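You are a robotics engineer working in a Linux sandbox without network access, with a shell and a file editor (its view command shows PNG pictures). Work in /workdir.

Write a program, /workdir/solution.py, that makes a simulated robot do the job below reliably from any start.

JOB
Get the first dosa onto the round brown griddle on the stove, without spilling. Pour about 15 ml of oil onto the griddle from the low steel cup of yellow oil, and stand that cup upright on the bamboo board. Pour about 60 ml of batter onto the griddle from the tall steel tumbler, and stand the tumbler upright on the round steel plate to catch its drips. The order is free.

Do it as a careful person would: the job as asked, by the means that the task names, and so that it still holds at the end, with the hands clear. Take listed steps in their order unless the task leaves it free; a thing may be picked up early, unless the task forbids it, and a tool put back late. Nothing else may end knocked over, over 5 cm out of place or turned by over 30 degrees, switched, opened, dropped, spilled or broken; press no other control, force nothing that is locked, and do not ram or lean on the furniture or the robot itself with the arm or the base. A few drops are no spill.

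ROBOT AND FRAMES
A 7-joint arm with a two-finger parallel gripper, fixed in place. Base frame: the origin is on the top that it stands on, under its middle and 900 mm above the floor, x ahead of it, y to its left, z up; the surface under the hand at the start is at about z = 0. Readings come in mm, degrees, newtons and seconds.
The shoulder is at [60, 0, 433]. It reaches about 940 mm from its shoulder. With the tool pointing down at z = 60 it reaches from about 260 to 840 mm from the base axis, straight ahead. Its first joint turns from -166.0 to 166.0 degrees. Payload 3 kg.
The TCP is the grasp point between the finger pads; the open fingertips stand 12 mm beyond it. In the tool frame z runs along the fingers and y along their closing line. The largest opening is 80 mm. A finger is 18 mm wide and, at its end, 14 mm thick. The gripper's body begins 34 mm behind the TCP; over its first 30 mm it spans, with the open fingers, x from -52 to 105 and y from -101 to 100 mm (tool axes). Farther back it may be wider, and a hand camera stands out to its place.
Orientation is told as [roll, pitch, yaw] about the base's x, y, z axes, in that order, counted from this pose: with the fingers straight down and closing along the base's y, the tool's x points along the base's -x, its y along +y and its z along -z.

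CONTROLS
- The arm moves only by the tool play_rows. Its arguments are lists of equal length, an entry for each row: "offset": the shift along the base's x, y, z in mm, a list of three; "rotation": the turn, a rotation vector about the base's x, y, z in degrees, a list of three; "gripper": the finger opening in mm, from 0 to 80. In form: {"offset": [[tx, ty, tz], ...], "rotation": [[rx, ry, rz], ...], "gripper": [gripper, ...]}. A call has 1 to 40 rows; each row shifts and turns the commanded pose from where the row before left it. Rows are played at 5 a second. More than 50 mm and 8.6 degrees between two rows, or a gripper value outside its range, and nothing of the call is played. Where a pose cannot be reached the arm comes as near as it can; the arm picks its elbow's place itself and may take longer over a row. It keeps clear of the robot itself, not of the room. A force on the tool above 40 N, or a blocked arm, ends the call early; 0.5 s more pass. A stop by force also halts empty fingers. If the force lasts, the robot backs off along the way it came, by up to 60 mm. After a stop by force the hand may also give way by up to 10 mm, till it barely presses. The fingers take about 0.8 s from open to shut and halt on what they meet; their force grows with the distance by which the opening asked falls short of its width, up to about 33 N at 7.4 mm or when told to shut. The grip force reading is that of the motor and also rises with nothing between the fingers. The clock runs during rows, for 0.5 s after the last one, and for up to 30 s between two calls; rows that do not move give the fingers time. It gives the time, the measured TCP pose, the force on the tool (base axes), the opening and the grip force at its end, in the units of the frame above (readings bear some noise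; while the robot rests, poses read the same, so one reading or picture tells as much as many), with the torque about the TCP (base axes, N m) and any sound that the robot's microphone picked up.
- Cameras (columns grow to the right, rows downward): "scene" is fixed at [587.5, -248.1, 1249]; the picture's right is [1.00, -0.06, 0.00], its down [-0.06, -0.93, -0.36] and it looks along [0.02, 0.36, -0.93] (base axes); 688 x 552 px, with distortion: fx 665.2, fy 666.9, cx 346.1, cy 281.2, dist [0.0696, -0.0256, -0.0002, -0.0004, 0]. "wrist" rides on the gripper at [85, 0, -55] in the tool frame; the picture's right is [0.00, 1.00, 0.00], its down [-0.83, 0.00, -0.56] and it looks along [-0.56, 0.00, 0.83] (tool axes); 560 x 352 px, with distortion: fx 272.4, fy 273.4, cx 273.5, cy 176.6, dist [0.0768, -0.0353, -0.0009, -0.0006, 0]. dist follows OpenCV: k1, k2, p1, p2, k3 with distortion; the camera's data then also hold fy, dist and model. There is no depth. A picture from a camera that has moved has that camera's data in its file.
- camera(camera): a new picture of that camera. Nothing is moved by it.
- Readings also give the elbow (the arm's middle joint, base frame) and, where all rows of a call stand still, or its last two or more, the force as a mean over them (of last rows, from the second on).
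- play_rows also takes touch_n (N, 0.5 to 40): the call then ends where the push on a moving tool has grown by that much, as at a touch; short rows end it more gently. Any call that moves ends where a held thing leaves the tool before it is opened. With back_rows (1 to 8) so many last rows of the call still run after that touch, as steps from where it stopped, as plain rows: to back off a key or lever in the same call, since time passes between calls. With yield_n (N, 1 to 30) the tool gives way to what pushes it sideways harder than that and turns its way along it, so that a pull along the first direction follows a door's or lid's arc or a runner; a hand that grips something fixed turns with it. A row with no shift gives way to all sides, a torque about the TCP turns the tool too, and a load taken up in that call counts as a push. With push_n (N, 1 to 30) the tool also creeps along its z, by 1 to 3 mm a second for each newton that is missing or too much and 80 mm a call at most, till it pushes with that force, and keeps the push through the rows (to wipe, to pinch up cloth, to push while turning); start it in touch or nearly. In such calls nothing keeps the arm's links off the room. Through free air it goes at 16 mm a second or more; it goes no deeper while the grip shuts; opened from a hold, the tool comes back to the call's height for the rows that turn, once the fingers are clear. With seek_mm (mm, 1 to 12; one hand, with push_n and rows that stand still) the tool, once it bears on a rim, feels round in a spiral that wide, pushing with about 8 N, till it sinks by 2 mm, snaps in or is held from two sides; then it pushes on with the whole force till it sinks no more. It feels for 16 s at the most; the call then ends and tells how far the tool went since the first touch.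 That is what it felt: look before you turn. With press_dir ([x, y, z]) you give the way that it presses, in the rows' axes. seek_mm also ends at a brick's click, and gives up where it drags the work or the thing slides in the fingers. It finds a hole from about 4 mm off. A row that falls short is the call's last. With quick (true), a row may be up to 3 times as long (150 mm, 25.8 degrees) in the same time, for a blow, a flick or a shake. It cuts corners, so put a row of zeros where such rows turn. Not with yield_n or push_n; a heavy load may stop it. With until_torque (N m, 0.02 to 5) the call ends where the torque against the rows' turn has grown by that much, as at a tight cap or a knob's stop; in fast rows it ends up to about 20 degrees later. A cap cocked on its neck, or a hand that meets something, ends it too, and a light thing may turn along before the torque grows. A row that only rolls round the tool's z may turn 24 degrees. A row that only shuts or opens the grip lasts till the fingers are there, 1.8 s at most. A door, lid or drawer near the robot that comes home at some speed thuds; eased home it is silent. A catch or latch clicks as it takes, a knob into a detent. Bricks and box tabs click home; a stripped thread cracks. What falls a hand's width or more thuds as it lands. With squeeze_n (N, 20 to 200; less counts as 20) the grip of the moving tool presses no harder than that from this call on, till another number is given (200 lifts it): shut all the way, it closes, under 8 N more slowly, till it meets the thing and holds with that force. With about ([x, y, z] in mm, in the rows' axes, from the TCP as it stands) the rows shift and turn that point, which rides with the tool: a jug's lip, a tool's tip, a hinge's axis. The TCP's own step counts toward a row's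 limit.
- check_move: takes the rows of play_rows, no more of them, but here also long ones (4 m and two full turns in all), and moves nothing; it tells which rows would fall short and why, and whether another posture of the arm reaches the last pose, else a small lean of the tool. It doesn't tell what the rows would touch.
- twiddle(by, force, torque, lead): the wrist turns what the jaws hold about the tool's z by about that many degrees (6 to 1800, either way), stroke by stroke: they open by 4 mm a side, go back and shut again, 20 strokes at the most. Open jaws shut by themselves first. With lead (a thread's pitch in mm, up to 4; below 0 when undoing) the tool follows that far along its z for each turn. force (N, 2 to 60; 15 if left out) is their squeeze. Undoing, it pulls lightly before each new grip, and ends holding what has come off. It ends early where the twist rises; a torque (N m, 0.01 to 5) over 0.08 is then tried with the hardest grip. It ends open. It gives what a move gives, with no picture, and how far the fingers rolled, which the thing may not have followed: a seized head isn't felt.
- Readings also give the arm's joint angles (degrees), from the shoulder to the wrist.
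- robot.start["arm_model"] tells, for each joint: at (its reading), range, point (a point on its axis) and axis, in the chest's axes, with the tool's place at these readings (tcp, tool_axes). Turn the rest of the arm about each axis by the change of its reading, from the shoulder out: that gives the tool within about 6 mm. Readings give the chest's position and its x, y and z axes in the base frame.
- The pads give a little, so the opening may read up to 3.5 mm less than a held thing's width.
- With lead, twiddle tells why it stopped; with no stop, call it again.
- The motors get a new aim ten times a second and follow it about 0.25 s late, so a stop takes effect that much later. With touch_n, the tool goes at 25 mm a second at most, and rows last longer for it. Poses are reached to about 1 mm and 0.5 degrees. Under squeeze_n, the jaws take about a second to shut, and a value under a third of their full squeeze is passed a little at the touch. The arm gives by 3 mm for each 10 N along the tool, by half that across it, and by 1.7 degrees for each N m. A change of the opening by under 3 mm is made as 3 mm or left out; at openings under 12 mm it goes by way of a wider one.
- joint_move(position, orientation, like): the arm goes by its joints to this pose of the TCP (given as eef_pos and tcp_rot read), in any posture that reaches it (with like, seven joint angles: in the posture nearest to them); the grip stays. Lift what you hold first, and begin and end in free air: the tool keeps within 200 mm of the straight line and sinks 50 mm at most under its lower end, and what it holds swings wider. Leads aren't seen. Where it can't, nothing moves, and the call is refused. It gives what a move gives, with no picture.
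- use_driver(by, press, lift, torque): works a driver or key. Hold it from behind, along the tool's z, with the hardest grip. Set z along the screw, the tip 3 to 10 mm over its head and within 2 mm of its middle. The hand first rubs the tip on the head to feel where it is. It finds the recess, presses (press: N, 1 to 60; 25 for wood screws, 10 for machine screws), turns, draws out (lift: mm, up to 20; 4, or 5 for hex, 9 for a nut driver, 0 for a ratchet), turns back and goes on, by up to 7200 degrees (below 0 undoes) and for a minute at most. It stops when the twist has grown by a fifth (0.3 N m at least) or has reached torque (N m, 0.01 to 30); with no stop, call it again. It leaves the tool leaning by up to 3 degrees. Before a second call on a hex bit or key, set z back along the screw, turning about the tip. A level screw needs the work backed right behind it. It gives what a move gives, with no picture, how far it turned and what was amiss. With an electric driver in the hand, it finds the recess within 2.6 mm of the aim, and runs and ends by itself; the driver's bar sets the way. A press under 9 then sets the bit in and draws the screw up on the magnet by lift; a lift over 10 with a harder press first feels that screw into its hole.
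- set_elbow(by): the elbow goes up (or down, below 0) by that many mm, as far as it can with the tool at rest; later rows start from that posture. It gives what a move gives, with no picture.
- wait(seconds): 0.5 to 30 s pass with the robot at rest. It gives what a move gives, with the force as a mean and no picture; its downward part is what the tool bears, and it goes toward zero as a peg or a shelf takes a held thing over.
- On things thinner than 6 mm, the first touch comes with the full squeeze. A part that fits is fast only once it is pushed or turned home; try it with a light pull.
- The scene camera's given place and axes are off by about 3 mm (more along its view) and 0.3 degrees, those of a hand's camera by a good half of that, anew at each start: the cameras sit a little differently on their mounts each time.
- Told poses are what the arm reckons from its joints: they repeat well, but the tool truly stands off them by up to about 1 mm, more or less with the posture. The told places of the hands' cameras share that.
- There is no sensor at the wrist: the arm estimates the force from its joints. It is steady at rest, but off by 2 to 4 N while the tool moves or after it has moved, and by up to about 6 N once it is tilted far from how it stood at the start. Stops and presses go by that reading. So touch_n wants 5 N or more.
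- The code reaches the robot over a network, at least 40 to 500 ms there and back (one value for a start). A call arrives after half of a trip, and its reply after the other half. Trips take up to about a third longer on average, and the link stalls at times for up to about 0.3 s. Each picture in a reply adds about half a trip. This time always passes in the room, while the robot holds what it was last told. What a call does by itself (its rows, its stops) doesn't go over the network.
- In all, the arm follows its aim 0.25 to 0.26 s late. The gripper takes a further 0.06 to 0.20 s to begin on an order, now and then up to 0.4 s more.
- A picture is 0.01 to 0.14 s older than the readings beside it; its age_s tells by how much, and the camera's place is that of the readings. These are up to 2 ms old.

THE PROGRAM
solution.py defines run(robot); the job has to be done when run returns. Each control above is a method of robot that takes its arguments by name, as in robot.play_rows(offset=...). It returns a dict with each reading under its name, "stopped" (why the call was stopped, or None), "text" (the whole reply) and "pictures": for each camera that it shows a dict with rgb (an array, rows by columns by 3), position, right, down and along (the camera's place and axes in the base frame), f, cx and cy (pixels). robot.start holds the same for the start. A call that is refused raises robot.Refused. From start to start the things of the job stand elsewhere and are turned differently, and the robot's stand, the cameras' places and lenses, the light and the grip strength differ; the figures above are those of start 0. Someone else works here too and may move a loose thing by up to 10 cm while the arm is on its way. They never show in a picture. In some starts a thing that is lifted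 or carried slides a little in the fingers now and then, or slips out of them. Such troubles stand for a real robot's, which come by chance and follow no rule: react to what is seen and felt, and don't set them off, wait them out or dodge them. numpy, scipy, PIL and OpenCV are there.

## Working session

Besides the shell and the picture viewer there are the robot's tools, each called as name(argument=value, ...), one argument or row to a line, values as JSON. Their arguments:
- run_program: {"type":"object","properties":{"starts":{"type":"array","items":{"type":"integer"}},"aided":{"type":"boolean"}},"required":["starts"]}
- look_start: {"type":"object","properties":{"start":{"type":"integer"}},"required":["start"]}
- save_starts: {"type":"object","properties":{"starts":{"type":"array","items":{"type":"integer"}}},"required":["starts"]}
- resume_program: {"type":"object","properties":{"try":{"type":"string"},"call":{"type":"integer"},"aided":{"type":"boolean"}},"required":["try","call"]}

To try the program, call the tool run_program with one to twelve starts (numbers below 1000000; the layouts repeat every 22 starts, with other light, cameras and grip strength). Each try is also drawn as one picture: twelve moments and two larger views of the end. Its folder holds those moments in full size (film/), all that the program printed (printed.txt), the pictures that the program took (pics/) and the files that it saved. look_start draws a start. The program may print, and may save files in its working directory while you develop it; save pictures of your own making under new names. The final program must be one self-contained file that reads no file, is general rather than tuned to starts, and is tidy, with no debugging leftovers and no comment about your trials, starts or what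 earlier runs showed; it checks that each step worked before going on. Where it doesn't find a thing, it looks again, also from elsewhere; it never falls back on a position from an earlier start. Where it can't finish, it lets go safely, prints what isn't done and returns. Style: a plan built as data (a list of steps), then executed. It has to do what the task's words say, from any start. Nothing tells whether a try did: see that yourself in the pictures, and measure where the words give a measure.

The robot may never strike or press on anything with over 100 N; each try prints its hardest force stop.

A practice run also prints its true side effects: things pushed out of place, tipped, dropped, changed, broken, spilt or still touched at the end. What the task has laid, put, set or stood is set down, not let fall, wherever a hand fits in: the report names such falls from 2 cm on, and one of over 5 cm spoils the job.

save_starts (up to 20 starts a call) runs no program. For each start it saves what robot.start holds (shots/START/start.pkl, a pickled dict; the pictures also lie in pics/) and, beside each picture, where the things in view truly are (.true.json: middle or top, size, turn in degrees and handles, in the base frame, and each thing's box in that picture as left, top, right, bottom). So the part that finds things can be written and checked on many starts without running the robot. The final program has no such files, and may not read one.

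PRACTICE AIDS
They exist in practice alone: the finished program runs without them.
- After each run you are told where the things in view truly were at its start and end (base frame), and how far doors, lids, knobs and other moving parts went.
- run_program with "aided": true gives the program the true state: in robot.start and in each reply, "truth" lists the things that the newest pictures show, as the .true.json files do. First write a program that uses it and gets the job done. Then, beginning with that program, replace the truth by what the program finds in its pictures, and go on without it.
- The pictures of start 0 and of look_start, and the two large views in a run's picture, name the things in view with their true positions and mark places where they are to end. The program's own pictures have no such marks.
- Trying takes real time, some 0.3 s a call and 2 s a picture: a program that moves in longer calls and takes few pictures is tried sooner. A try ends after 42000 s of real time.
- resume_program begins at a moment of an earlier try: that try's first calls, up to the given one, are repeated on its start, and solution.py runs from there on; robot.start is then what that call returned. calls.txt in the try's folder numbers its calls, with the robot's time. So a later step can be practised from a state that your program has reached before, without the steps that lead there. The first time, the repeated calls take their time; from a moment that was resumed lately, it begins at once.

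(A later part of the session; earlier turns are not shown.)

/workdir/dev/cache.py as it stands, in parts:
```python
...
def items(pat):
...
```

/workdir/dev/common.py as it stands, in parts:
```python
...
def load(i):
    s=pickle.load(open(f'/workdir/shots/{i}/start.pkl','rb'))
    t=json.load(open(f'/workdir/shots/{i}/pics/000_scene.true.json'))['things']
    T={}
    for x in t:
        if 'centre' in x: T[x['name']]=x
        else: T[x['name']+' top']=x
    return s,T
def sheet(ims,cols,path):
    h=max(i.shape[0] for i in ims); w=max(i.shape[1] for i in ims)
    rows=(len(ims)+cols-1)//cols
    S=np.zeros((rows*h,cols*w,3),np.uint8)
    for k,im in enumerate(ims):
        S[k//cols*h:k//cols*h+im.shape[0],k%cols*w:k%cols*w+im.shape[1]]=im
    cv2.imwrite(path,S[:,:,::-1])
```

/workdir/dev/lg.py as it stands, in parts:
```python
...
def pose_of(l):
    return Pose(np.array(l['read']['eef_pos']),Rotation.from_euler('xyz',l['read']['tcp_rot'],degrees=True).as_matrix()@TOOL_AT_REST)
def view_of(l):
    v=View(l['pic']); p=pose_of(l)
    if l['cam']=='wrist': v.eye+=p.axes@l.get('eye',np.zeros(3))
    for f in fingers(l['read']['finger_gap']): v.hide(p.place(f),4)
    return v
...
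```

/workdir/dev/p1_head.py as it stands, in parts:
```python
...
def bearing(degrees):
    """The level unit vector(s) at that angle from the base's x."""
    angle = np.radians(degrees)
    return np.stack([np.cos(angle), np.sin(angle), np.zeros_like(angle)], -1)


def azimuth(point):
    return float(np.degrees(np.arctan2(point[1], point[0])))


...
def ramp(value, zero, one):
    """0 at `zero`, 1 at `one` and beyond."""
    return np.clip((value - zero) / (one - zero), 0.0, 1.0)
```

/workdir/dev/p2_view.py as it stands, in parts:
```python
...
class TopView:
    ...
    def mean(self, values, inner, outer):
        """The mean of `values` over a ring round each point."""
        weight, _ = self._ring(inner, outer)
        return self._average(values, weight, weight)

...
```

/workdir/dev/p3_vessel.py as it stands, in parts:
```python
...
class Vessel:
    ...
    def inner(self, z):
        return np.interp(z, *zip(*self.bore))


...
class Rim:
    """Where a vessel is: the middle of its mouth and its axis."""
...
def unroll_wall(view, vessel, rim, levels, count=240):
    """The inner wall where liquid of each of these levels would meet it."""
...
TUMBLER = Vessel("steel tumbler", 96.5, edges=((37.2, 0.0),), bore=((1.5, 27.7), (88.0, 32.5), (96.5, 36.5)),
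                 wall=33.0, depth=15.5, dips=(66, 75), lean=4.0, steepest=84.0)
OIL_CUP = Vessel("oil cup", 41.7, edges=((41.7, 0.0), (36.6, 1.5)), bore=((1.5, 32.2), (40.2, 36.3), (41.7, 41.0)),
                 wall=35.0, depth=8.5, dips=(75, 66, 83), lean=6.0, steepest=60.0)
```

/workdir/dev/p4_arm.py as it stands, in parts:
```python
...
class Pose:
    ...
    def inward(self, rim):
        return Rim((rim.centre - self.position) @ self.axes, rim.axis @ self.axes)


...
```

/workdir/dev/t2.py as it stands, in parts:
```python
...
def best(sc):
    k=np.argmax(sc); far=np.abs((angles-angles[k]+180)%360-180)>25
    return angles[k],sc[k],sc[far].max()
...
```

```bash
cd /workdir/dev; cat lg.py u1.py u2.py cache.py common.py; ls /workdir/runs; ls /workdir/viz | tail -30
```

```text
import pickle,sys,glob,numpy as np
from common import *
exec(open('p1_head.py').read()+open('p2_view.py').read()+open('p3_vessel.py').read()+open('p4_arm.py').read()+open('p5_job.py').read())
np.set_printoptions(precision=2,suppress=True,linewidth=220)
def logs(pat):
    for d in sorted(glob.glob(f'/workdir/runs/{pat}')):
        try: yield d.split('/')[-1],pickle.load(open(d+'/log.pkl','rb'))
        except FileNotFoundError: pass
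def pose_of(l):
    return Pose(np.array(l['read']['eef_pos']),Rotation.from_euler('xyz',l['read']['tcp_rot'],degrees=True).as_matrix()@TOOL_AT_REST)
def view_of(l):
    v=View(l['pic']); p=pose_of(l)
    if l['cam']=='wrist': v.eye+=p.axes@l.get('eye',np.zeros(3))
    for f in fingers(l['read']['finger_gap']): v.hide(p.place(f),4)
    return v
def tr(l,name):
    for x in l['truth'] or []:
        if x['name']==name and 'centre' in x: return x
def draw(v,V,rim,s=2,col=(255,0,0),gain=1.4):
    im=cv2.resize((np.clip(v.rgb/255*gain,0,1)**.8*255).astype(np.uint8),None,fx=s,fy=s,interpolation=cv2.INTER_CUBIC)
    for r,d in V.edges:
        for p in v.project(rim.centre-rim.axis*d+rim.spokes(60)*r): cv2.circle(im,tuple(np.round((p+.5)*s-.5).astype(int)),1,col,-1)
    return im
VES={v.name:v for v in(TUMBLER,OIL_CUP)}
from lg import *
def refit(l):
    V=VES[l['hold'][0]]; v=view_of(l); p=pose_of(l)
    r,q=fit_rim(v,V,p.outward(Rim(*l['hold'][1:])),p.position,held_freedoms(p.axes,2)); return V,v,r,q
def wall_pic(v,V,r,heading):
    hs=np.arange(V.height*(.62 if V is OIL_CUP else .55),-2,-.15 if V is OIL_CUP else -.3); n=900
    u,seen=unroll_wall(v,V,r,hs,n); sp=r.spokes(n); k=np.argmax(sp@bearing(heading+130))
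    u,seen=(np.roll(a,n//2-k,1)[:,n//2-190:n//2+190] for a in(u,seen))
    g=110/max(np.median(u[seen]),1); u=np.clip(u*g,0,255); u[~seen]*=[.4,.4,.7]
    for z in range(0,60,10 if V is TUMBLER else 5):
        i=np.argmin(abs(hs-z)); u[i,:8]=[255,0,0]
    return u.astype(np.uint8),hs
if __name__=='__main__':
    ims=[]
    for n,L in logs(sys.argv[1]):
        for l in L:
            if 'level' in l['tag']:
                V,v,r,q=refit(l); u,_=wall_pic(v,V,r,pose_of(l).heading); u=np.ascontiguousarray(u); cv2.putText(u,n[4:]+' '+l['tag'][-8:],(10,12),0,.45,(255,255,0)); ims.append(u)
    sheet(ims,4,'../viz/a.png')
from u1 import *
ims=[]
for n,L in logs('014*'):
  for name in VES:
    S=[l for l in L if l['cam']=='wrist' and l['tag'].startswith(name) and l['hold'] and 'watch' in l['by'] and 'tip' not in l['tag']]
    S=[S[k] for k in(0,2,3,4,7)] if len(S)>7 else []
    for l in S:
        V,v,r,q=refit(l); u,_=wall_pic(v,V,r,pose_of(l).heading); u=np.ascontiguousarray(u); cv2.putText(u,n[4:]+' '+l['tag'][-8:]+f' {r.tilt:.1f}',(10,12),0,.45,(255,255,0)); ims.append(u)
sheet(ims,5,'../viz/a.png')
from u1 import *
import os
def items(pat):
    out=[]
    for d in sorted(glob.glob(f'/workdir/runs/{pat}')):
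        n=d.split('/')[-1]; f=f'/tmp/c_{n}.pkl'
        if not os.path.exists(f):
            C=[]
            for _,L in logs(n):
                for i,l in enumerate(L):
                    if l['cam']=='wrist' and l['hold'] and 'watch' in l['by']:
                        V,v,r,q=refit(l); t=tr(l,V.name); C.append(dict(run=n,i=i,tag=l['tag'],name=V.name,l=l,c=r.centre,a=r.axis,q=q,tilt=t and t['tilt']))
            pickle.dump(C,open(f,'wb'))
        out+=pickle.load(open(f,'rb'))
    return out
import pickle, json, numpy as np, cv2
def load(i):
    s=pickle.load(open(f'/workdir/shots/{i}/start.pkl','rb'))
    t=json.load(open(f'/workdir/shots/{i}/pics/000_scene.true.json'))['things']
    T={}
    for x in t:
        if 'centre' in x: T[x['name']]=x
        else: T[x['name']+' top']=x
    return s,T
def sheet(ims,cols,path):
    h=max(i.shape[0] for i in ims); w=max(i.shape[1] for i in ims)
    rows=(len(ims)+cols-1)//cols
    S=np.zeros((rows*h,cols*w,3),np.uint8)
    for k,im in enumerate(ims):
        S[k//cols*h:k//cols*h+im.shape[0],k%cols*w:k%cols*w+im.shape[1]]=im
    cv2.imwrite(path,S[:,:,::-1])
003_start0
004_start0
005_start0
006_start0
006_start9
007_start0
008_start4
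009_start0
011_start0
012_start11
013_start0
013_start17
013_start21
013_start8
014_start1
014_start13
014_start21
014_start8
a.png
b.png
cups.png
s0.png
s12.png
s18.png
s6.png
w0.png
```

```bash
cd /workdir/dev; python u2.py; python -c "
import cv2; print(cv2.imread('../viz/a.png').shape)"
```

```text
(1116, 1900, 3)
```

View /workdir/viz/a.png

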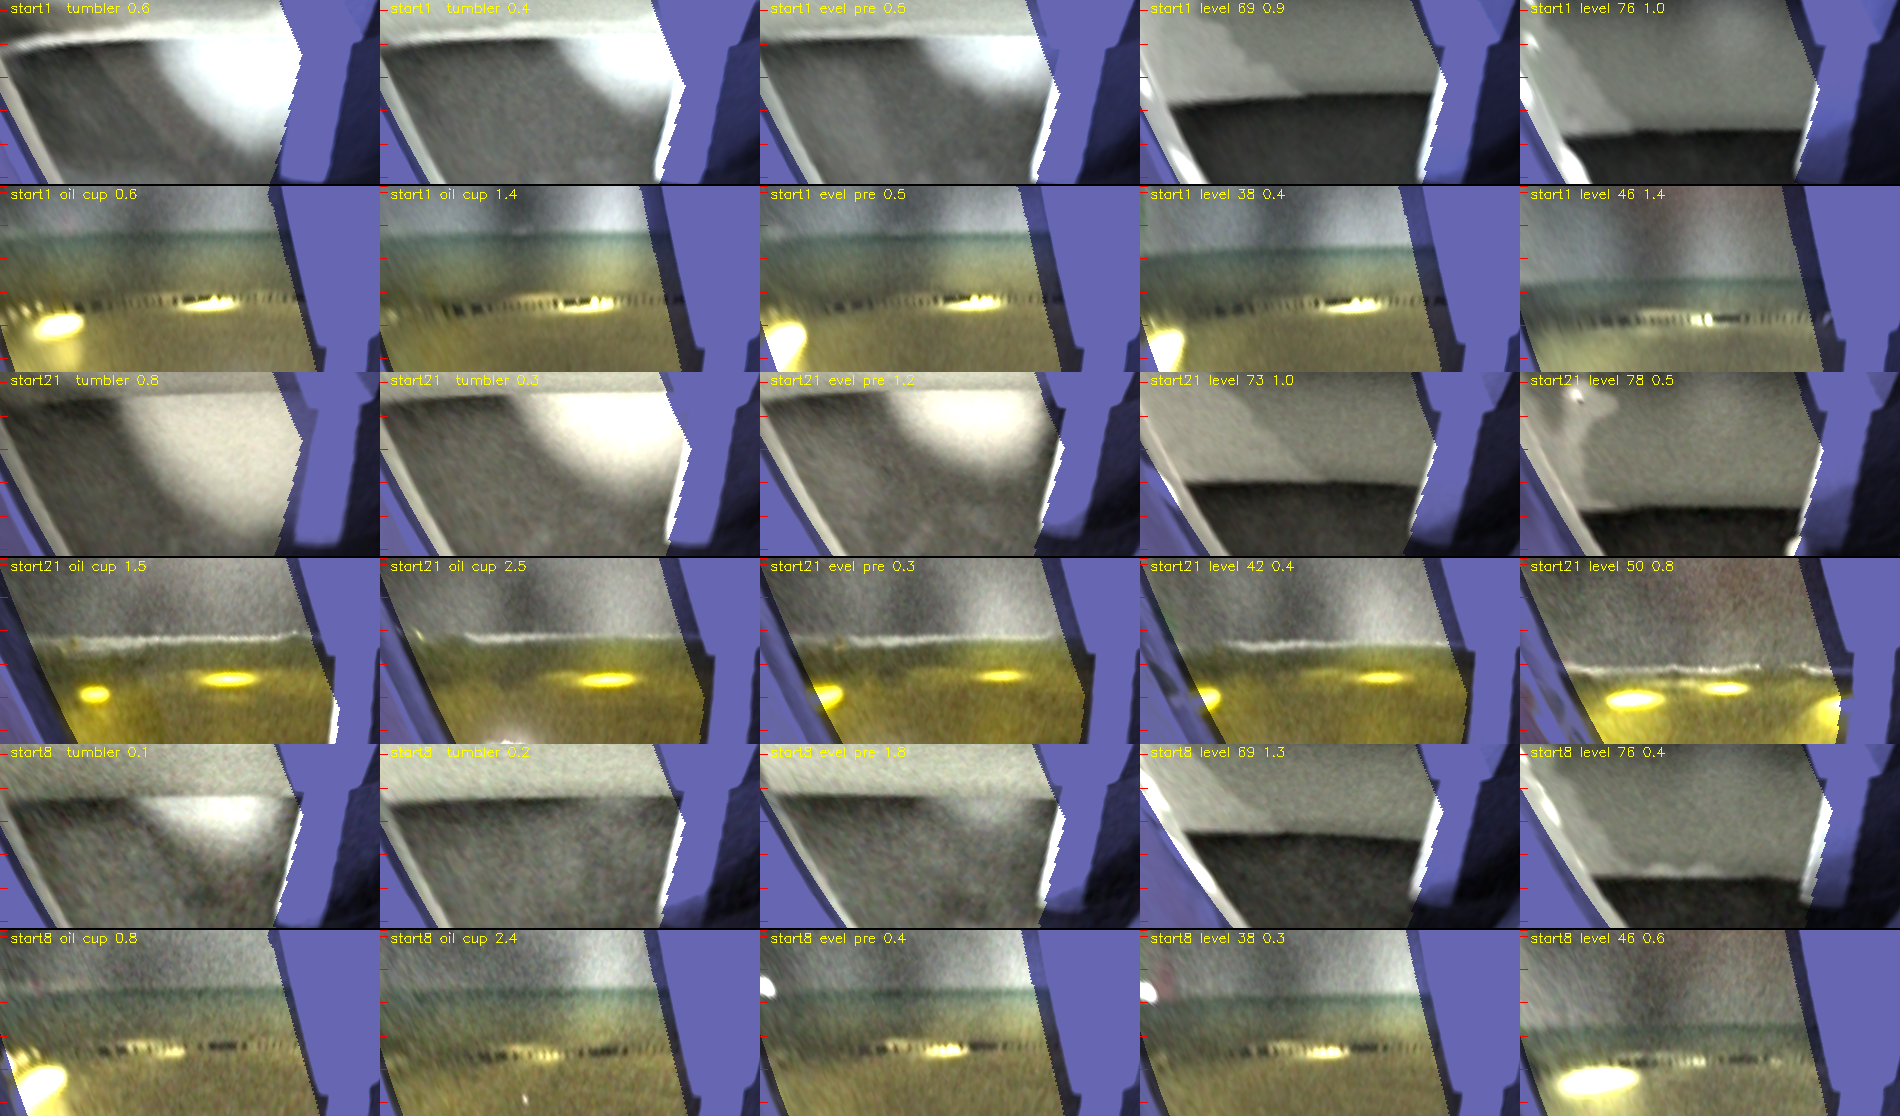

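```bash
cd /workdir/dev; cat > lv.py <<'EOF'
from cache import *
PITCH=0.2
def step(values, seen, span):
    """Mean below less mean above each level (rows run upward)."""
    n=int(round(span/PITCH))
    k=np.r_[np.ones(n),0,-np.ones(n)]/n
    d=ndimage.correlate1d(values,k,axis=0,mode='nearest')
    return d*ndimage.minimum_filter1d(seen,2*n+1,axis=0,mode='nearest')
def batter_line(log, seen):
    light=log.mean(2)
    near,far=step(light,seen,1.2),step(light,seen,4)
    return np.tanh(np.abs(near)/0.2)*ramp(far*np.sign(near),0,0.3)
def oil_line(log, seen):
    green=cv2.blur(2*log[...,1]-log[...,0]-log[...,2],(7,3))
    dry=np.percentile(green[seen],25)
    oil=ramp(green-dry,0.03,0.16)
    return 0.6*step(oil,seen,1.5)*ramp(ndimage.correlate1d(oil,np.r_[np.zeros(20),np.ones(15)]/15,axis=0,mode='nearest'),1.0,0.4)+0.4*np.tanh(-step(log.mean(2),seen,1.0)/0.2)*ramp(step(oil,seen,3),0,0.3)
def level(view,V,rim,dbg=False):
    levels=np.arange(0,0.72*V.height,PITCH)
    rgb,seen=unroll_wall(view,V,rim,levels,360)
    seen=ndimage.minimum_filter1d(seen,7,axis=1,mode='wrap')
    k=int(round(azimuth(seen.sum(0)@bearing(np.arange(360.)))))
    rgb,seen=(np.roll(a,180-k,1)[:,110:251] for a in(rgb,seen))
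    E=(batter_line if V is TUMBLER else oil_line)(np.log(rgb+8),seen)
    s=np.radians(np.arange(-70,71)); best=(-1,)
    rows=np.arange(len(levels))[:,None]; cols=np.arange(141)
    lim=V.height/100
    for a in np.linspace(-3,3,13)*lim*1.5:
        for b in np.linspace(-3,3,7)*lim*2:
            idx=np.clip(rows+np.round((a*np.sin(s)+b*(1-np.cos(s)))/PITCH).astype(int),0,len(levels)-1)
            n=seen[idx,cols].sum(1)
            sc=E[idx,cols].sum(1)/np.maximum(n,50)-0.003*(a/lim)**2-0.001*(b/lim)**2
            i=np.argmax(sc)
            if sc[i]>best[0]: best=(sc[i],i,a,b,idx[i],sc)
    sc,i,a,b,idx,prof=best
    w=seen[idx,cols]; z=float(levels[idx][w].mean())
    prof=prof.copy(); prof[np.abs(levels-levels[i])<2.5]=0
    if dbg: return z,sc,prof.max(),a,b,rgb,seen,idx,E
    return z,sc
if __name__=='__main__':
    import time
    last=None
    for it in items(sys.argv[1]):
        if 'tip' in it['tag'] or (len(sys.argv)>2 and sys.argv[2] not in it['name']): continue
        V=VES[it['name']]; v=view_of(it['l']); r=Rim(it['c'],it['a']); p=pose_of(it['l']); h=p.inward(r)
        if last!=(it['run'],V): last=(it['run'],V); print(it['run'],V.name); h0=None
        t=time.time(); z,sc,s2,a,b,*_=level(v,V,r,True); t=time.time()-t
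        print(f"  {it['i']:3d} {it['tag'][-8:]:9s} z {z:5.1f} sc {sc:.2f} 2nd {s2:.2f} a {a:5.1f} b {b:5.1f} q {it['q']:.2f} tilt {r.tilt:.1f} true {it['tilt']} c",h.centre,np.degrees(h.axis[:2]))
EOF
python lv.py '01[34]*' tumb
```

```text
013_start0 steel tumbler
    3  tumbler  z  43.7 sc 0.68 2nd 0.27 a   0.0 b  -1.9 q 0.92 tilt 0.3 true 0 c [  5.72 -30.31  -7.35] [23.2  -4.12]
    4  tumbler  z  42.8 sc 0.86 2nd 0.29 a   1.4 b   1.9 q 0.91 tilt 0.4 true 0 c [  4.71 -33.68 -11.85] [22.71 -3.89]
    5  tumbler  z  42.8 sc 0.90 2nd 0.23 a   0.7 b   0.0 q 0.90 tilt 0.7 true 1 c [  5.46 -33.59 -12.21] [22.59 -4.12]
    7  level 0  z  41.8 sc 0.91 2nd 0.18 a   2.2 b  -1.9 q 0.93 tilt 1.5 true 1 c [  5.66 -33.54 -10.97] [22.87 -2.66]
    9 level 66  z  29.0 sc 0.92 2nd 0.22 a   0.0 b   0.0 q 0.84 tilt 1.8 true 1 c [  5.09 -34.1  -11.28] [23.62 -4.76]
   11 level 72  z  19.6 sc 0.90 2nd 0.31 a   1.4 b  -1.9 q 0.85 tilt 0.6 true 0 c [  5.3  -34.2  -11.03] [23.55 -4.06]
   13 level 78  z  10.2 sc 0.88 2nd 0.23 a   2.9 b  -1.9 q 0.91 tilt 0.4 true 0 c [  5.3  -34.1  -11.06] [23.05 -3.75]
   16  tumbler  z  10.2 sc 0.93 2nd 0.49 a   0.7 b   0.0 q 0.87 tilt 8.8 true 9 c [  2.36 -34.01 -11.24] [15.54 -4.08]
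013_start17 steel tumbler
    3  tumbler  z  36.1 sc 0.58 2nd 0.18 a   2.2 b  -1.9 q 0.89 tilt 1.1 true 0 c [  4.11 -29.02  -8.59] [23.16 -2.61]
    4  tumbler  z  38.6 sc 0.51 2nd 0.23 a   0.0 b   0.0 q 0.94 tilt 0.9 true 1 c [  5.39 -34.09 -12.39] [22.62 -3.91]
    5  tumbler  z  37.6 sc 0.86 2nd 0.22 a   0.7 b   0.0 q 0.90 tilt 0.8 true 1 c [  5.52 -34.08 -12.31] [22.69 -3.99]
    7  level 0  z  36.1 sc 0.84 2nd 0.23 a   3.6 b  -1.9 q 0.93 tilt 1.5 true 1 c [  5.23 -34.12 -11.42] [22.63 -2.46]
    9 level 66  z  29.2 sc 0.91 2nd 0.26 a   0.7 b   0.0 q 0.94 tilt 0.5 true 0 c [  5.4  -35.18 -11.75] [23.55 -4.78]
   11 level 72  z  11.8 sc 0.84 2nd 0.29 a   2.9 b   1.9 q 0.91 tilt 3.3 true 0 c [  2.5  -37.79  -8.08] [25.4  -2.45]
   13 level 78  z  11.1 sc 0.81 2nd 0.29 a   2.9 b  -1.9 q 0.83 tilt 0.9 true 0 c [  5.22 -34.52 -11.65] [22.68 -3.62]
   16  tumbler  z  11.1 sc 0.92 2nd 0.25 a   0.7 b   0.0 q 0.90 tilt 0.6 true 1 c [  5.8  -34.47 -11.51] [22.7  -4.59]
013_start21 steel tumbler
    3  tumbler  z  45.3 sc 0.52 2nd 0.18 a   2.9 b  -1.9 q 0.93 tilt 1.7 true 1 c [  5.01 -31.79 -12.54] [22.73 -2.64]
    4  tumbler  z  45.7 sc 0.65 2nd 0.18 a   2.2 b  -1.9 q 0.94 tilt 1.0 true 1 c [  5.77 -33.95 -12.  ] [22.41 -3.82]
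    5  tumbler  z  44.8 sc 0.83 2nd 0.17 a   3.6 b  -1.9 q 0.93 tilt 1.3 true 1 c [  4.78 -34.45 -11.04] [22.62 -3.09]
    7  level 0  z  44.2 sc 0.84 2nd 0.11 a   3.6 b  -3.9 q 0.80 tilt 0.6 true 1 c [  6.89 -33.63 -11.01] [22.27 -3.24]
    9 level 66  z  29.1 sc 0.93 2nd 0.19 a   0.7 b   0.0 q 0.91 tilt 0.2 true 1 c [  7.12 -33.94 -11.91] [23.22 -4.81]
   11 level 72  z  20.2 sc 0.91 2nd 0.23 a   0.7 b  -1.9 q 0.88 tilt 1.0 true 0 c [  6.88 -33.86 -11.96] [23.04 -4.88]
   13 level 78  z   9.9 sc 0.92 2nd 0.31 a   0.7 b   0.0 q 0.91 tilt 1.3 true 0 c [  6.92 -33.97 -12.25] [23.13 -5.29]
   16  tumbler  z   9.2 sc 0.92 2nd 0.24 a   2.2 b  -1.9 q 0.89 tilt 1.1 true 1 c [  5.23 -33.52 -12.28] [22.18 -4.36]
013_start8 steel tumbler
    3  tumbler  z  37.3 sc 0.74 2nd 0.30 a   1.4 b  -1.9 q 0.95 tilt 0.3 true 0 c [  4.36 -32.05  -9.91] [23.08 -4.  ]
    4  tumbler  z  37.3 sc 0.75 2nd 0.23 a   1.4 b  -1.9 q 0.96 tilt 0.6 true 0 c [  5.34 -34.16 -11.84] [22.89 -4.1 ]
    5  tumbler  z  36.9 sc 0.73 2nd 0.22 a   1.4 b  -1.9 q 0.97 tilt 0.3 true 0 c [  5.03 -34.17 -11.79] [23.17 -4.01]
014_start1 steel tumbler
    3  tumbler  z  41.5 sc 0.55 2nd 0.33 a   2.2 b   1.9 q 0.96 tilt 0.6 true 0 c [  6.28 -32.11  -8.97] [22.92 -3.74]
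    4  tumbler  z  45.6 sc 0.55 2nd 0.50 a   4.3 b  -1.9 q 0.97 tilt 0.5 true 0 c [  5.59 -34.14 -12.06] [22.94 -4.17]
    5  tumbler  z  41.1 sc 0.69 2nd 0.14 a   2.2 b   0.0 q 0.93 tilt 0.4 true 1 c [  5.71 -33.65 -12.08] [23.   -4.19]
    7 evel pre  z  42.0 sc 0.67 2nd 0.21 a   0.7 b   0.0 q 0.80 tilt 0.5 true 0 c [  5.82 -33.65 -12.7 ] [23.32 -4.63]
   10 level 69  z  24.2 sc 0.89 2nd 0.27 a   1.4 b  -1.9 q 0.75 tilt 0.9 true 0 c [  6.19 -33.36 -11.98] [23.41 -3.6 ]
   11  tumbler  z  23.3 sc 0.84 2nd 0.23 a   3.6 b  -1.9 q 0.76 tilt 1.7 true 0 c [  5.41 -33.26 -11.83] [22.98 -2.77]
   13 evel pre  z  22.6 sc 0.82 2nd 0.16 a   4.3 b   0.0 q 0.91 tilt 0.8 true 1 c [  5.4  -33.2  -11.44] [22.97 -2.41]
   16 level 76  z  13.4 sc 0.92 2nd 0.28 a   1.4 b   0.0 q 0.83 tilt 1.0 true 1 c [  5.24 -33.69 -12.01] [23.39 -4.29]
   19  tumbler  z  13.9 sc 0.78 2nd 0.19 a   4.3 b   0.0 q 0.80 tilt 2.2 true 1 c [  4.67 -33.33 -12.26] [21.8  -2.93]
014_start13 steel tumbler
    3  tumbler  z  40.4 sc 0.59 2nd 0.15 a   2.2 b  -1.9 q 0.96 tilt 1.2 true 0 c [  7.13 -32.58 -14.19] [23.15 -3.08]
    4  tumbler  z  41.0 sc 0.73 2nd 0.14 a   1.4 b  -1.9 q 0.95 tilt 0.6 true 0 c [  5.54 -33.88 -12.22] [23.1  -3.59]
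014_start21 steel tumbler
    3  tumbler  z  45.4 sc 0.65 2nd 0.14 a   2.2 b  -1.9 q 0.94 tilt 0.8 true 0 c [  6.93 -32.21 -12.3 ] [23.29 -3.19]
    4  tumbler  z  46.3 sc 0.78 2nd 0.18 a   1.4 b  -1.9 q 0.95 tilt 0.5 true 0 c [  5.9  -34.1  -12.76] [22.99 -4.19]
    5  tumbler  z  45.9 sc 0.73 2nd 0.16 a   1.4 b  -1.9 q 0.92 tilt 0.3 true 0 c [  5.49 -34.21 -11.86] [23.18 -4.13]
    7 evel pre  z  47.0 sc 0.65 2nd 0.20 a   1.4 b  -1.9 q 0.82 tilt 1.2 true 0 c [  6.83 -33.26 -13.22] [22.3  -5.19]
   10 level 73  z  19.6 sc 0.92 2nd 0.34 a   0.7 b  -1.9 q 0.76 tilt 1.0 true 1 c [  7.02 -33.33 -13.28] [23.01 -6.16]
   11  tumbler  z  20.2 sc 0.92 2nd 0.37 a   0.0 b  -1.9 q 0.81 tilt 1.3 true 1 c [  7.09 -33.52 -13.4 ] [23.   -6.51]
   13 evel pre  z  18.5 sc 0.93 2nd 0.30 a  -0.7 b   0.0 q 0.86 tilt 1.3 true 2 c [  6.4  -33.39 -12.86] [23.15 -5.3 ]
   16 level 78  z  12.2 sc 0.92 2nd 0.36 a   0.0 b  -1.9 q 0.84 tilt 0.5 true 1 c [  6.25 -33.5  -12.55] [23.22 -4.97]
   19  tumbler  z  13.0 sc 0.94 2nd 0.22 a   1.4 b   0.0 q 0.90 tilt 0.9 true 1 c [  4.89 -32.96 -13.58] [22.61 -5.1 ]
014_start8 steel tumbler
    4  tumbler  z  37.2 sc 0.67 2nd 0.25 a   0.7 b   0.0 q 0.96 tilt 0.1 true 0 c [  4.68 -33.18  -9.89] [23.3  -4.21]
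    5  tumbler  z  36.9 sc 0.71 2nd 0.21 a   1.4 b  -1.9 q 0.93 tilt 0.2 true 0 c [  5.06 -33.52 -11.36] [23.1  -4.01]
    6  tumbler  z  36.7 sc 0.86 2nd 0.26 a   1.4 b  -1.9 q 0.94 tilt 0.2 true 0 c [  5.25 -33.58 -11.66] [23.21 -4.13]
    8 evel pre  z  37.8 sc 0.65 2nd 0.20 a  -0.7 b   0.0 q 0.82 tilt 1.8 true 2 c [  5.16 -33.4  -12.66] [21.36 -4.66]
   11 level 69  z  25.7 sc 0.92 2nd 0.34 a  -0.7 b  -1.9 q 0.78 tilt 1.3 true 1 c [  6.18 -33.84 -13.11] [21.3  -6.11]
   12  tumbler  z  25.8 sc 0.91 2nd 0.32 a  -0.7 b  -3.9 q 0.81 tilt 1.6 true 1 c [  6.2  -33.87 -13.29] [21.33 -6.42]
   14 evel pre  z  24.4 sc 0.94 2nd 0.30 a   1.4 b   0.0 q 0.87 tilt 1.5 true 2 c [  4.79 -33.83 -12.17] [20.88 -4.46]
   17 level 76  z  12.4 sc 0.91 2nd 0.33 a   0.0 b   1.9 q 0.92 tilt 0.4 true 1 c [  5.15 -34.29 -12.03] [21.3  -4.78]
   20  tumbler  z  12.9 sc 0.93 2nd 0.24 a   0.7 b   0.0 q 0.94 tilt 1.4 true 1 c [  3.95 -33.17 -12.22] [20.59 -4.04]
```

```bash
cd /workdir/dev; python lv.py '01[34]*' oil
```

```text
013_start0 oil cup
   21 oil cup   z  18.4 sc 0.70 2nd 0.05 a   0.3 b  -0.8 q 0.82 tilt 2.0 true 2 c [  0.23 -36.83  -5.69] [13.12 -7.47]
   22 oil cup   z  18.5 sc 0.68 2nd 0.06 a   0.6 b  -0.8 q 0.84 tilt 2.8 true 3 c [  0.63 -35.84  -5.03] [12.91 -7.96]
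   23 oil cup   z  18.2 sc 0.63 2nd 0.08 a   0.3 b   0.0 q 0.84 tilt 4.9 true 5 c [  0.22 -35.8   -4.6 ] [10.02 -7.78]
   25  level 0  z  18.5 sc 0.48 2nd 0.10 a   0.3 b   0.8 q 0.82 tilt 0.3 true 0 c [  0.92 -36.68  -4.56] [ 9.69 -8.08]
   27 level 42  z  13.6 sc 0.56 2nd 0.10 a   0.3 b   0.0 q 0.78 tilt 0.4 true 0 c [  0.82 -36.36  -4.42] [ 9.62 -8.31]
   29 level 47  z  11.4 sc 0.56 2nd 0.03 a   0.3 b   0.0 q 0.78 tilt 0.4 true 1 c [  0.72 -36.33  -4.25] [ 9.56 -7.75]
   31 level 52  z   9.1 sc 0.50 2nd 0.12 a   0.6 b  -0.8 q 0.80 tilt 0.3 true 0 c [  1.05 -36.25  -4.57] [ 9.53 -7.73]
   34 oil cup   z   8.9 sc 0.60 2nd 0.01 a   0.9 b  -0.8 q 0.84 tilt 0.5 true 1 c [  0.66 -36.53  -4.59] [ 9.45 -7.8 ]
013_start17 oil cup
   21 oil cup   z  19.2 sc 0.63 2nd 0.05 a   0.3 b  -0.8 q 0.85 tilt 1.0 true 1 c [ -0.64 -38.03  -4.63] [13.66 -6.5 ]
   22 oil cup   z  19.3 sc 0.59 2nd 0.03 a   0.6 b  -1.7 q 0.86 tilt 1.8 true 2 c [  0.91 -36.16  -4.57] [13.84 -7.52]
   23 oil cup   z  19.2 sc 0.64 2nd 0.02 a   0.3 b   0.0 q 0.88 tilt 2.4 true 2 c [  1.12 -36.18  -4.51] [13.96 -8.23]
   25  level 0  z  19.2 sc 0.55 2nd 0.08 a   0.0 b   0.0 q 0.89 tilt 0.0 true 0 c [  0.93 -36.23  -4.48] [13.99 -8.41]
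   27 level 42  z  13.9 sc 0.59 2nd 0.05 a   0.6 b  -0.8 q 0.87 tilt 0.4 true 1 c [  0.82 -35.97  -4.33] [14.03 -8.12]
   29 level 47  z  11.8 sc 0.58 2nd 0.04 a   0.0 b   0.0 q 0.86 tilt 0.9 true 1 c [  0.69 -36.34  -4.22] [14.   -8.08]
   31 level 52  z   9.6 sc 0.60 2nd 0.02 a   0.3 b   0.0 q 0.84 tilt 0.7 true 1 c [  0.8  -36.42  -4.31] [13.88 -8.24]
   34 oil cup   z   8.9 sc 0.60 2nd 0.02 a   0.9 b  -0.8 q 0.79 tilt 0.2 true 0 c [  0.61 -36.12  -4.27] [13.64 -8.23]
014_start1 oil cup
   24 oil cup   z  18.8 sc 0.70 2nd 0.00 a   0.6 b  -0.8 q 0.84 tilt 0.6 true 1 c [  1.93 -37.48  -5.45] [14.3  -6.83]
   25 oil cup   z  18.8 sc 0.66 2nd 0.01 a   0.3 b  -0.8 q 0.85 tilt 1.4 true 2 c [  0.74 -35.88  -4.09] [14.61 -7.56]
   26 oil cup   z  18.8 sc 0.73 2nd 0.01 a   0.3 b   0.0 q 0.85 tilt 1.4 true 2 c [  0.65 -35.79  -4.03] [14.55 -7.59]
   28 evel pre  z  18.7 sc 0.68 2nd 0.03 a   0.3 b  -0.8 q 0.86 tilt 0.5 true 1 c [  0.93 -35.66  -4.43] [14.13 -7.7 ]
   31 level 38  z  16.5 sc 0.72 2nd 0.01 a   0.6 b  -0.8 q 0.83 tilt 0.4 true 1 c [  0.88 -35.57  -4.64] [14.04 -7.31]
   32 oil cup   z  16.5 sc 0.75 2nd 0.01 a   0.3 b  -0.8 q 0.86 tilt 0.2 true 1 c [  0.32 -36.12  -4.11] [13.94 -7.74]
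   34 evel pre  z  16.4 sc 0.59 2nd 0.04 a   0.3 b   0.0 q 0.88 tilt 0.5 true 0 c [  0.67 -35.49  -4.7 ] [14.31 -8.28]
   37 level 46  z  12.1 sc 0.63 2nd 0.06 a   0.3 b  -0.8 q 0.85 tilt 1.4 true 2 c [  1.33 -35.42  -4.2 ] [13.31 -8.21]
   40 oil cup   z  12.0 sc 0.59 2nd 0.08 a   0.3 b   0.0 q 0.77 tilt 3.1 true 3 c [  0.02 -36.48  -3.45] [10.38 -8.44]
014_start21 oil cup
   24 oil cup   z  13.0 sc 0.70 2nd 0.04 a   0.9 b   0.0 q 0.86 tilt 1.5 true 2 c [  0.14 -37.35  -4.93] [ 5.8  -7.31]
   25 oil cup   z  13.4 sc 0.72 2nd 0.02 a   0.9 b   0.0 q 0.84 tilt 2.5 true 3 c [  0.07 -35.78  -4.38] [ 6.01 -7.98]
   26 oil cup   z  13.7 sc 0.74 2nd 0.02 a   0.3 b   0.8 q 0.87 tilt 2.5 true 3 c [  0.12 -35.53  -4.09] [ 6.   -8.03]
   28 evel pre  z  13.2 sc 0.76 2nd 0.00 a   0.9 b   0.0 q 0.81 tilt 0.3 true 0 c [ -0.28 -35.8   -3.99] [ 5.76 -8.22]
   31 level 42  z  12.5 sc 0.78 2nd 0.00 a   0.6 b   0.8 q 0.80 tilt 0.4 true 0 c [ -0.15 -36.06  -4.23] [ 5.33 -7.97]
   32 oil cup   z  12.4 sc 0.75 2nd 0.00 a   0.9 b   0.0 q 0.82 tilt 0.3 true 0 c [ -0.28 -35.93  -4.38] [ 5.88 -8.19]
   34 evel pre  z  12.5 sc 0.70 2nd 0.02 a   0.0 b   0.8 q 0.81 tilt 0.5 true 0 c [  0.06 -35.68  -4.28] [ 5.97 -8.36]
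   37 level 50  z   8.8 sc 0.62 2nd 0.04 a   0.3 b   0.0 q 0.81 tilt 0.8 true 1 c [ -0.61 -35.66  -4.29] [ 5.73 -8.52]
   43 oil cup   z   8.9 sc 0.65 2nd 0.10 a   0.0 b   0.8 q 0.85 tilt 0.4 true 0 c [ -0.69 -35.92  -3.85] [ 5.84 -8.05]
014_start8 oil cup
   25 oil cup   z  17.0 sc 0.63 2nd 0.05 a   0.6 b   0.0 q 0.87 tilt 0.8 true 0 c [  0.44 -37.71  -5.45] [13.76 -5.86]
   26 oil cup   z  16.6 sc 0.60 2nd 0.05 a   0.3 b   0.0 q 0.89 tilt 1.8 true 2 c [  0.51 -35.77  -3.61] [13.72 -7.39]
   27 oil cup   z  17.1 sc 0.67 2nd 0.03 a   0.3 b  -0.8 q 0.88 tilt 2.4 true 2 c [  0.25 -35.93  -3.47] [14.25 -8.14]
   29 evel pre  z  16.9 sc 0.68 2nd 0.05 a   0.6 b  -0.8 q 0.90 tilt 0.4 true 0 c [  0.4  -35.57  -4.15] [13.86 -8.07]
   32 level 38  z  15.9 sc 0.69 2nd 0.03 a   0.6 b  -0.8 q 0.91 tilt 0.3 true 0 c [  0.79 -35.79  -3.89] [13.66 -8.01]
   33 oil cup   z  16.1 sc 0.72 2nd 0.03 a   0.6 b  -0.8 q 0.88 tilt 0.4 true 0 c [  0.79 -36.1   -3.86] [13.51 -7.68]
   35 evel pre  z  16.2 sc 0.54 2nd 0.04 a   0.3 b   0.0 q 0.85 tilt 0.4 true 0 c [  0.4  -35.63  -3.79] [13.93 -8.39]
   38 level 46  z  11.6 sc 0.60 2nd 0.05 a   0.3 b   0.0 q 0.85 tilt 0.6 true 1 c [  0.33 -35.74  -3.66] [13.86 -7.97]
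   41 oil cup   z  11.6 sc 0.56 2nd 0.12 a   0.0 b   0.0 q 0.76 tilt 0.5 true 0 c [ -0.65 -35.88  -3.47] [13.84 -8.06]
```

```bash
cd /workdir/dev; cat > rt.py <<'EOF'
from lg import *
def volume(V, level, tilt=0.0):
    z=np.linspace(V.bore[0][0],V.height,400); r=V.inner(z)
    c=np.clip((z-level)/(max(np.tan(np.radians(tilt)),1e-6)*r),-1,1)
    return np.trapezoid(r*r*(np.arccos(c)-c*np.sqrt(1-c*c)),z)/1000
def kept(V,tilt,head=0):
    t=np.radians(tilt)
    lvl=max(h-r*np.tan(t) for h,r in V.bore[1:])+head/np.cos(t)
    return volume(V,lvl,tilt)
def lev(V,ml): return optimize.brentq(lambda l:volume(V,l)-ml,0,V.height)
if __name__=='__main__':
  for V,D in((TUMBLER,[(66,29.1),(69,24.7),(72,20.0),(73,19.5),(76,13.1),(78,11)]),(OIL_CUP,[(38,16.3),(42,13.7),(42,12.5),(46,11.8),(47,11.6),(50,8.85),(52,9.1)])):
    for a,z in D: print(V.name,a,z,round(volume(V,z),1),[round(kept(V,a,h),1) for h in(0,1,2,3,4)])
    print([ (z,round(volume(V,z),1)) for z in (13.3,17,18.4,19.2,37,42,46)])
EOF
python rt.py; grep -h "held" ../runs/014_start1/notes.txt | head -40
```

```text
steel tumbler 66 29.1 70.0 [np.float64(59.4), np.float64(64.1), np.float64(69.0), np.float64(74.1), np.float64(79.4)]
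steel tumbler 69 24.7 58.6 [np.float64(47.2), np.float64(51.7), np.float64(56.4), np.float64(61.3), np.float64(66.3)]
steel tumbler 72 20.0 46.1 [np.float64(36.0), np.float64(40.2), np.float64(44.6), np.float64(49.2), np.float64(54.0)]
steel tumbler 73 19.5 44.9 [np.float64(32.5), np.float64(36.5), np.float64(40.9), np.float64(45.4), np.float64(50.1)]
steel tumbler 76 13.1 28.5 [np.float64(22.7), np.float64(26.4), np.float64(30.4), np.float64(34.6), np.float64(39.0)]
steel tumbler 78 11 23.1 [np.float64(16.8), np.float64(20.2), np.float64(24.0), np.float64(27.9), np.float64(32.1)]
[(13.3, np.float64(29.1)), (17, np.float64(38.8)), (18.4, np.float64(41.8)), (19.2, np.float64(44.3)), (37, np.float64(92.1)), (42, np.float64(106.0)), (46, np.float64(116.8))]
oil cup 38 16.3 50.5 [np.float64(43.1), np.float64(46.8), np.float64(50.6), np.float64(54.4), np.float64(58.4)]
oil cup 42 13.7 41.5 [np.float64(35.3), np.float64(38.6), np.float64(42.0), np.float64(45.5), np.float64(49.1)]
oil cup 42 12.5 37.3 [np.float64(35.3), np.float64(38.6), np.float64(42.0), np.float64(45.5), np.float64(49.1)]
oil cup 46 11.8 34.8 [np.float64(28.6), np.float64(31.6), np.float64(34.7), np.float64(37.9), np.float64(41.1)]
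oil cup 47 11.6 34.1 [np.float64(27.1), np.float64(30.0), np.float64(33.0), np.float64(36.1), np.float64(39.4)]
oil cup 50 8.85 24.4 [np.float64(23.0), np.float64(25.7), np.float64(28.5), np.float64(31.4), np.float64(34.4)]
oil cup 52 9.1 25.4 [np.float64(20.6), np.float64(23.1), np.float64(25.7), np.float64(28.5), np.float64(31.4)]
[(13.3, np.float64(40.1)), (17, np.float64(53.0)), (18.4, np.float64(58.1)), (19.2, np.float64(61.0)), (37, np.float64(129.7)), (42, np.float64(149.8)), (46, np.float64(149.8))]
[10 p3 t17] held 5.3 [  6.29 -32.09  -8.99] [ 22.89  -3.73 -52.39] 0.96 tilt 0.6
[12 p4 t20] held 5.3 [  5.57 -34.13 -12.03] [ 22.91  -4.12 -52.35] 0.97 tilt 0.5
[14 p5 t25] held 5.3 [  5.69 -33.68 -12.05] [ 23.    -4.17 -52.31] 0.93 tilt 0.4
[19 p7 t34] held 5.3 [  5.76 -33.65 -12.61] [ 23.24  -4.49 -52.18] 0.8 tilt 0.3
[21 p8 t40] held 5.3 [  5.5  -33.44 -13.16] [ 22.95  -4.03 -52.34] 0.98 tilt 53.7
[24 p9 t50] held 5.3 [  5.81 -33.94 -13.38] [ 23.31  -4.67 -52.13] 0.88 tilt 69.2
[27 p10 t60] held 5.3 [  6.29 -33.42 -12.13] [ 23.61  -3.96 -52.06] 0.74 tilt 0.7
[29 p11 t62] held 5.3 [  5.65 -33.22 -12.09] [ 23.16  -3.21 -52.31] 0.75 tilt 1.3
[34 p13 t74] held 5.3 [  5.59 -33.1  -11.68] [ 23.01  -2.68 -52.4 ] 0.91 tilt 0.5
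[36 p14 t81] held 5.3 [  5.72 -33.57 -12.78] [ 23.49  -3.53 -52.14] 0.91 tilt 61.5
[39 p15 t90] held 5.3 [  5.3  -33.65 -12.43] [ 23.05  -3.66 -52.33] 0.91 tilt 75.4
[42 p16 t101] held 5.3 [  5.31 -33.55 -12.06] [ 23.3   -4.16 -52.18] 0.84 tilt 0.8
[47 p19 t112] held 5.3 [  4.79 -33.36 -12.37] [ 22.11  -3.2  -52.76] 0.78 tilt 1.7
[64 p24 t146] held 4.8 [  1.93 -37.5   -5.44] [ 14.33  -6.87 -55.05] 0.85 tilt 0.6
[66 p25 t149] held 4.6 [  0.74 -35.87  -4.1 ] [ 14.6   -7.56 -54.89] 0.85 tilt 1.4
[68 p26 t155] held 4.6 [  0.67 -35.78  -4.05] [ 14.53  -7.61 -54.9 ] 0.85 tilt 1.4
[73 p28 t166] held 4.6 [  0.92 -35.54  -4.33] [ 14.08  -7.34 -55.05] 0.87 tilt 0.6
[75 p29 t170] held 4.6 [  0.51 -35.47  -4.5 ] [ 14.37  -7.68 -54.93] 0.87 tilt 23.3
[78 p30 t179] held 4.6 [  0.54 -35.86  -4.95] [ 14.13  -7.78 -54.98] 0.91 tilt 37.7
[81 p31 t187] held 4.6 [  0.89 -35.64  -4.71] [ 14.12  -7.6  -55.  ] 0.82 tilt 0.3
[83 p32 t190] held 4.6 [  0.33 -36.13  -4.14] [ 13.93  -7.82 -55.03] 0.86 tilt 0.2
[88 p34 t203] held 4.6 [  0.65 -35.5   -4.67] [ 14.31  -8.25 -54.86] 0.88 tilt 0.4
[90 p35 t208] held 4.6 [  0.07 -35.73  -5.12] [ 14.45  -7.84 -54.89] 0.86 tilt 31.3
[93 p36 t218] held 4.6 [  0.04 -35.83  -4.57] [ 14.16  -7.14 -55.06] 0.86 tilt 45.7
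[96 p37 t226] held 4.2 [  1.31 -35.42  -4.18] [ 13.32  -8.17 -55.12] 0.84 tilt 1.3
[101 p40 t236] held 4.0 [  0.03 -36.47  -3.47] [ 10.44  -8.51 -55.69] 0.77 tilt 3.0
```

View /workdir/start0/pics/000_scene.png

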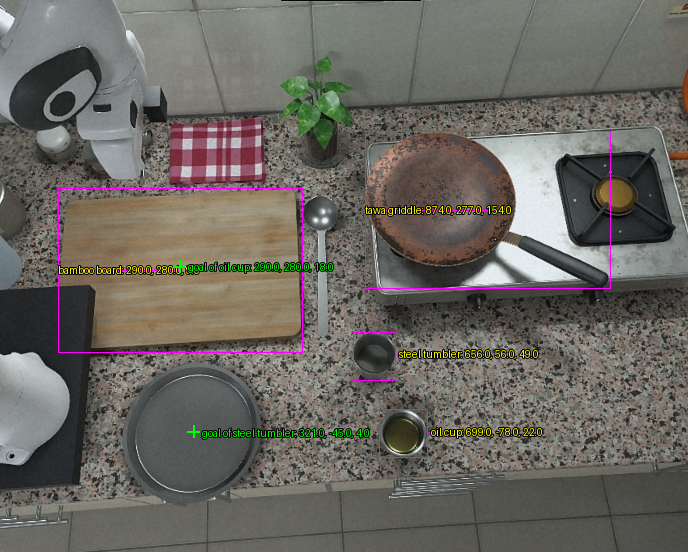

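```bash
cd /workdir/dev; cat > m1.py <<'EOF'
from common import *
ims=[]
for i in range(1,13):
    s,T=load(i); im=s['pictures']['scene']['rgb']; ims.append(cv2.resize(np.asarray(im,np.uint8),None,fx=.7,fy=.7,interpolation=cv2.INTER_AREA))
sheet(ims,4,'../viz/b.png')
for i in range(22):
    s,T=load(i); print(i,{k[:14]:[round(x) for x in v['centre'][:2]] for k,v in T.items() if 'centre' in v})
EOF
python m1.py | cut -c1-420; cat ../runs/014_start13/notes.txt; tail -5 ../runs/014_start13/calls.txt
```

```text
0 {'oil cup': [699, -78], 'tawa griddle': [874, 277], 'steel tumbler': [656, 56], 'bamboo board': [290, 280]}
1 {'oil cup': [852, -69], 'tawa griddle': [874, 277], 'steel tumbler': [584, -33], 'steel plate': [380, -10]}
2 {'oil cup': [817, 25], 'tawa griddle': [874, 277], 'steel tumbler': [743, -94], 'bamboo board': [290, 280], 'steel plate': [335, -39]}
3 {'oil cup': [824, -108], 'tawa griddle': [874, 277], 'steel tumbler': [773, 15]}
4 {'oil cup': [800, 27], 'tawa griddle': [874, 277], 'steel tumbler': [577, 47], 'steel plate': [380, -10]}
5 {'oil cup': [601, 54], 'tawa griddle': [874, 277], 'steel tumbler': [696, -112], 'bamboo board': [290, 280], 'steel ladle': [571, 268]}
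6 {'oil cup': [863, 33], 'tawa griddle': [874, 277], 'steel tumbler': [615, -12], 'bamboo board': [290, 280]}
7 {'oil cup': [880, 12], 'tawa griddle': [874, 277], 'steel tumbler': [714, -3], 'steel ladle': [571, 268]}
8 {'oil cup': [890, -13], 'tawa griddle': [874, 277], 'steel tumbler': [744, 56], 'bamboo board': [290, 280], 'steel ladle': [571, 268]}
9 {'oil cup': [776, -26], 'tawa griddle': [874, 277], 'steel tumbler': [642, -19]}
10 {'oil cup': [802, 67], 'tawa griddle': [874, 277], 'steel tumbler': [583, 18], 'steel plate': [386, -47]}
11 {'oil cup': [820, 5], 'tawa griddle': [874, 277], 'steel tumbler': [642, -117], 'steel plate': [380, -10], 'steel ladle': [571, 268]}
12 {'oil cup': [818, 75], 'tawa griddle': [874, 277], 'steel tumbler': [673, 98], 'bamboo board': [290, 280], 'salt tin lid': [130, 535], 'honey jar': [0, 557], 'red check tea ': [359, 545], 'teaspoon': [205, 540], 'salt tin': [130, 535], 'lid': [0, 557]}
13 {'oil cup': [842, 51], 'tawa griddle': [874, 277], 'steel tumbler': [674, -114]}
14 {'oil cup': [786, 33], 'tawa griddle': [874, 277], 'steel tumbler': [718, -100], 'bamboo board': [290, 280], 'salt tin lid': [130, 535]}
15 {'oil cup': [798, 2], 'tawa griddle': [874, 277], 'steel tumbler': [640, 19], 'steel plate': [400, -34]}
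16 {'oil cup': [801, 2], 'tawa griddle': [874, 277], 'steel tumbler': [605, 47], 'steel plate': [313, -48]}
17 {'oil cup': [647, -561], 'tawa griddle': [814, -422], 'steel tumbler': [342, -371]}
18 {'oil cup': [883, -3], 'tawa griddle': [874, 277], 'steel tumbler': [630, -7]}
19 {'oil cup': [780, 50], 'tawa griddle': [874, 277], 'steel tumbler': [604, 8]}
20 {'oil cup': [839, -67], 'tawa griddle': [874, 277], 'steel tumbler': [628, -17]}
21 {'oil cup': [814, 97], 'tawa griddle': [874, 277], 'steel tumbler': [610, -88], 'bamboo board': [290, 280], 'salt tin lid': [130, 535], 'red check tea ': [359, 545]}
[1 p0 t0] spot griddle 1.27 [804. 342. 140.]
[1 p0 t0] stove 358.0 320.0
[1 p0 t0] spot steel plate 1.22 [378. -54.  20.]
[1 p0 t0] spot steel tumbler 1.25 [ 678. -111.   96.]
[1 p0 t0] spot oil cup 1.0 [846.  57.  25.]
[2 p0 t2] pick 250 70 66 [96.39 25.  ]
[4 p1 t8] spot steel tumbler 1.02 [ 674. -117.   96.]
[6 p2 t11] rim [ 674.1 -115.2  101. ] 0.88
[9 p2 t17] gap 5.2 [-0.64  0.08  0.  ]
[10 p3 t17] held 5.2 [  7.19 -32.54 -14.25] [ 23.14  -3.14 -52.32] 0.96 tilt 1.1
[10 p3 t17] eye [-1.83 -1.46  2.23]
[12 p4 t20] held 5.2 [  5.38 -34.02 -12.01] [ 23.09  -3.4  -52.33] 0.96 tilt 0.8
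Traceback (most recent call last):
  File "solution.py", line 884, in dev_run
    try: work(cook)
         ~~~~^^^^^^
  File "solution.py", line 894, in work
    c.pick(v); g = at_height(720 * bearing(azimuth(c.places[GRIDDLE]) - 23), 0) if v is TUMBLER else at_height(660 * bearing(azimuth(c.places[GRIDDLE]) - 26), 0)
    ~~~~~~^^^
  File "solution.py", line 769, in pick
    arm.glide(arm.pose.at(TRAVEL), stride=20)
    ~~~~~~~~~^^^^^^^^^^^^^^^^^^^^^^^^^^^^^^^^
  File "solution.py", line 505, in glide
    self.sweep(*self.way(goal, stride=stride))
    ~~~~~~~~~~^^^^^^^^^^^^^^^^^^^^^^^^^^^^^^^^
  File "solution.py", line 483, in sweep
    raise Trouble(f"the arm was stopped: {self.state['stopped']}")
<run_path>.Trouble: the arm was stopped: stopped in row 7: the held thing left the tool; the commanded pose is now the measured one
[13 p4 t22] q min [  4.  -21.9 -11.  109.4 -31.5  33.2 -55.6] max [ 12.6  45.4   2.2 138.6   0.9  63.3  14.3]
9 17.4 s play_rows
10 17.7 s camera
11 19.9 s play_rows
12 20.2 s camera
13 22.4 s play_rows
```

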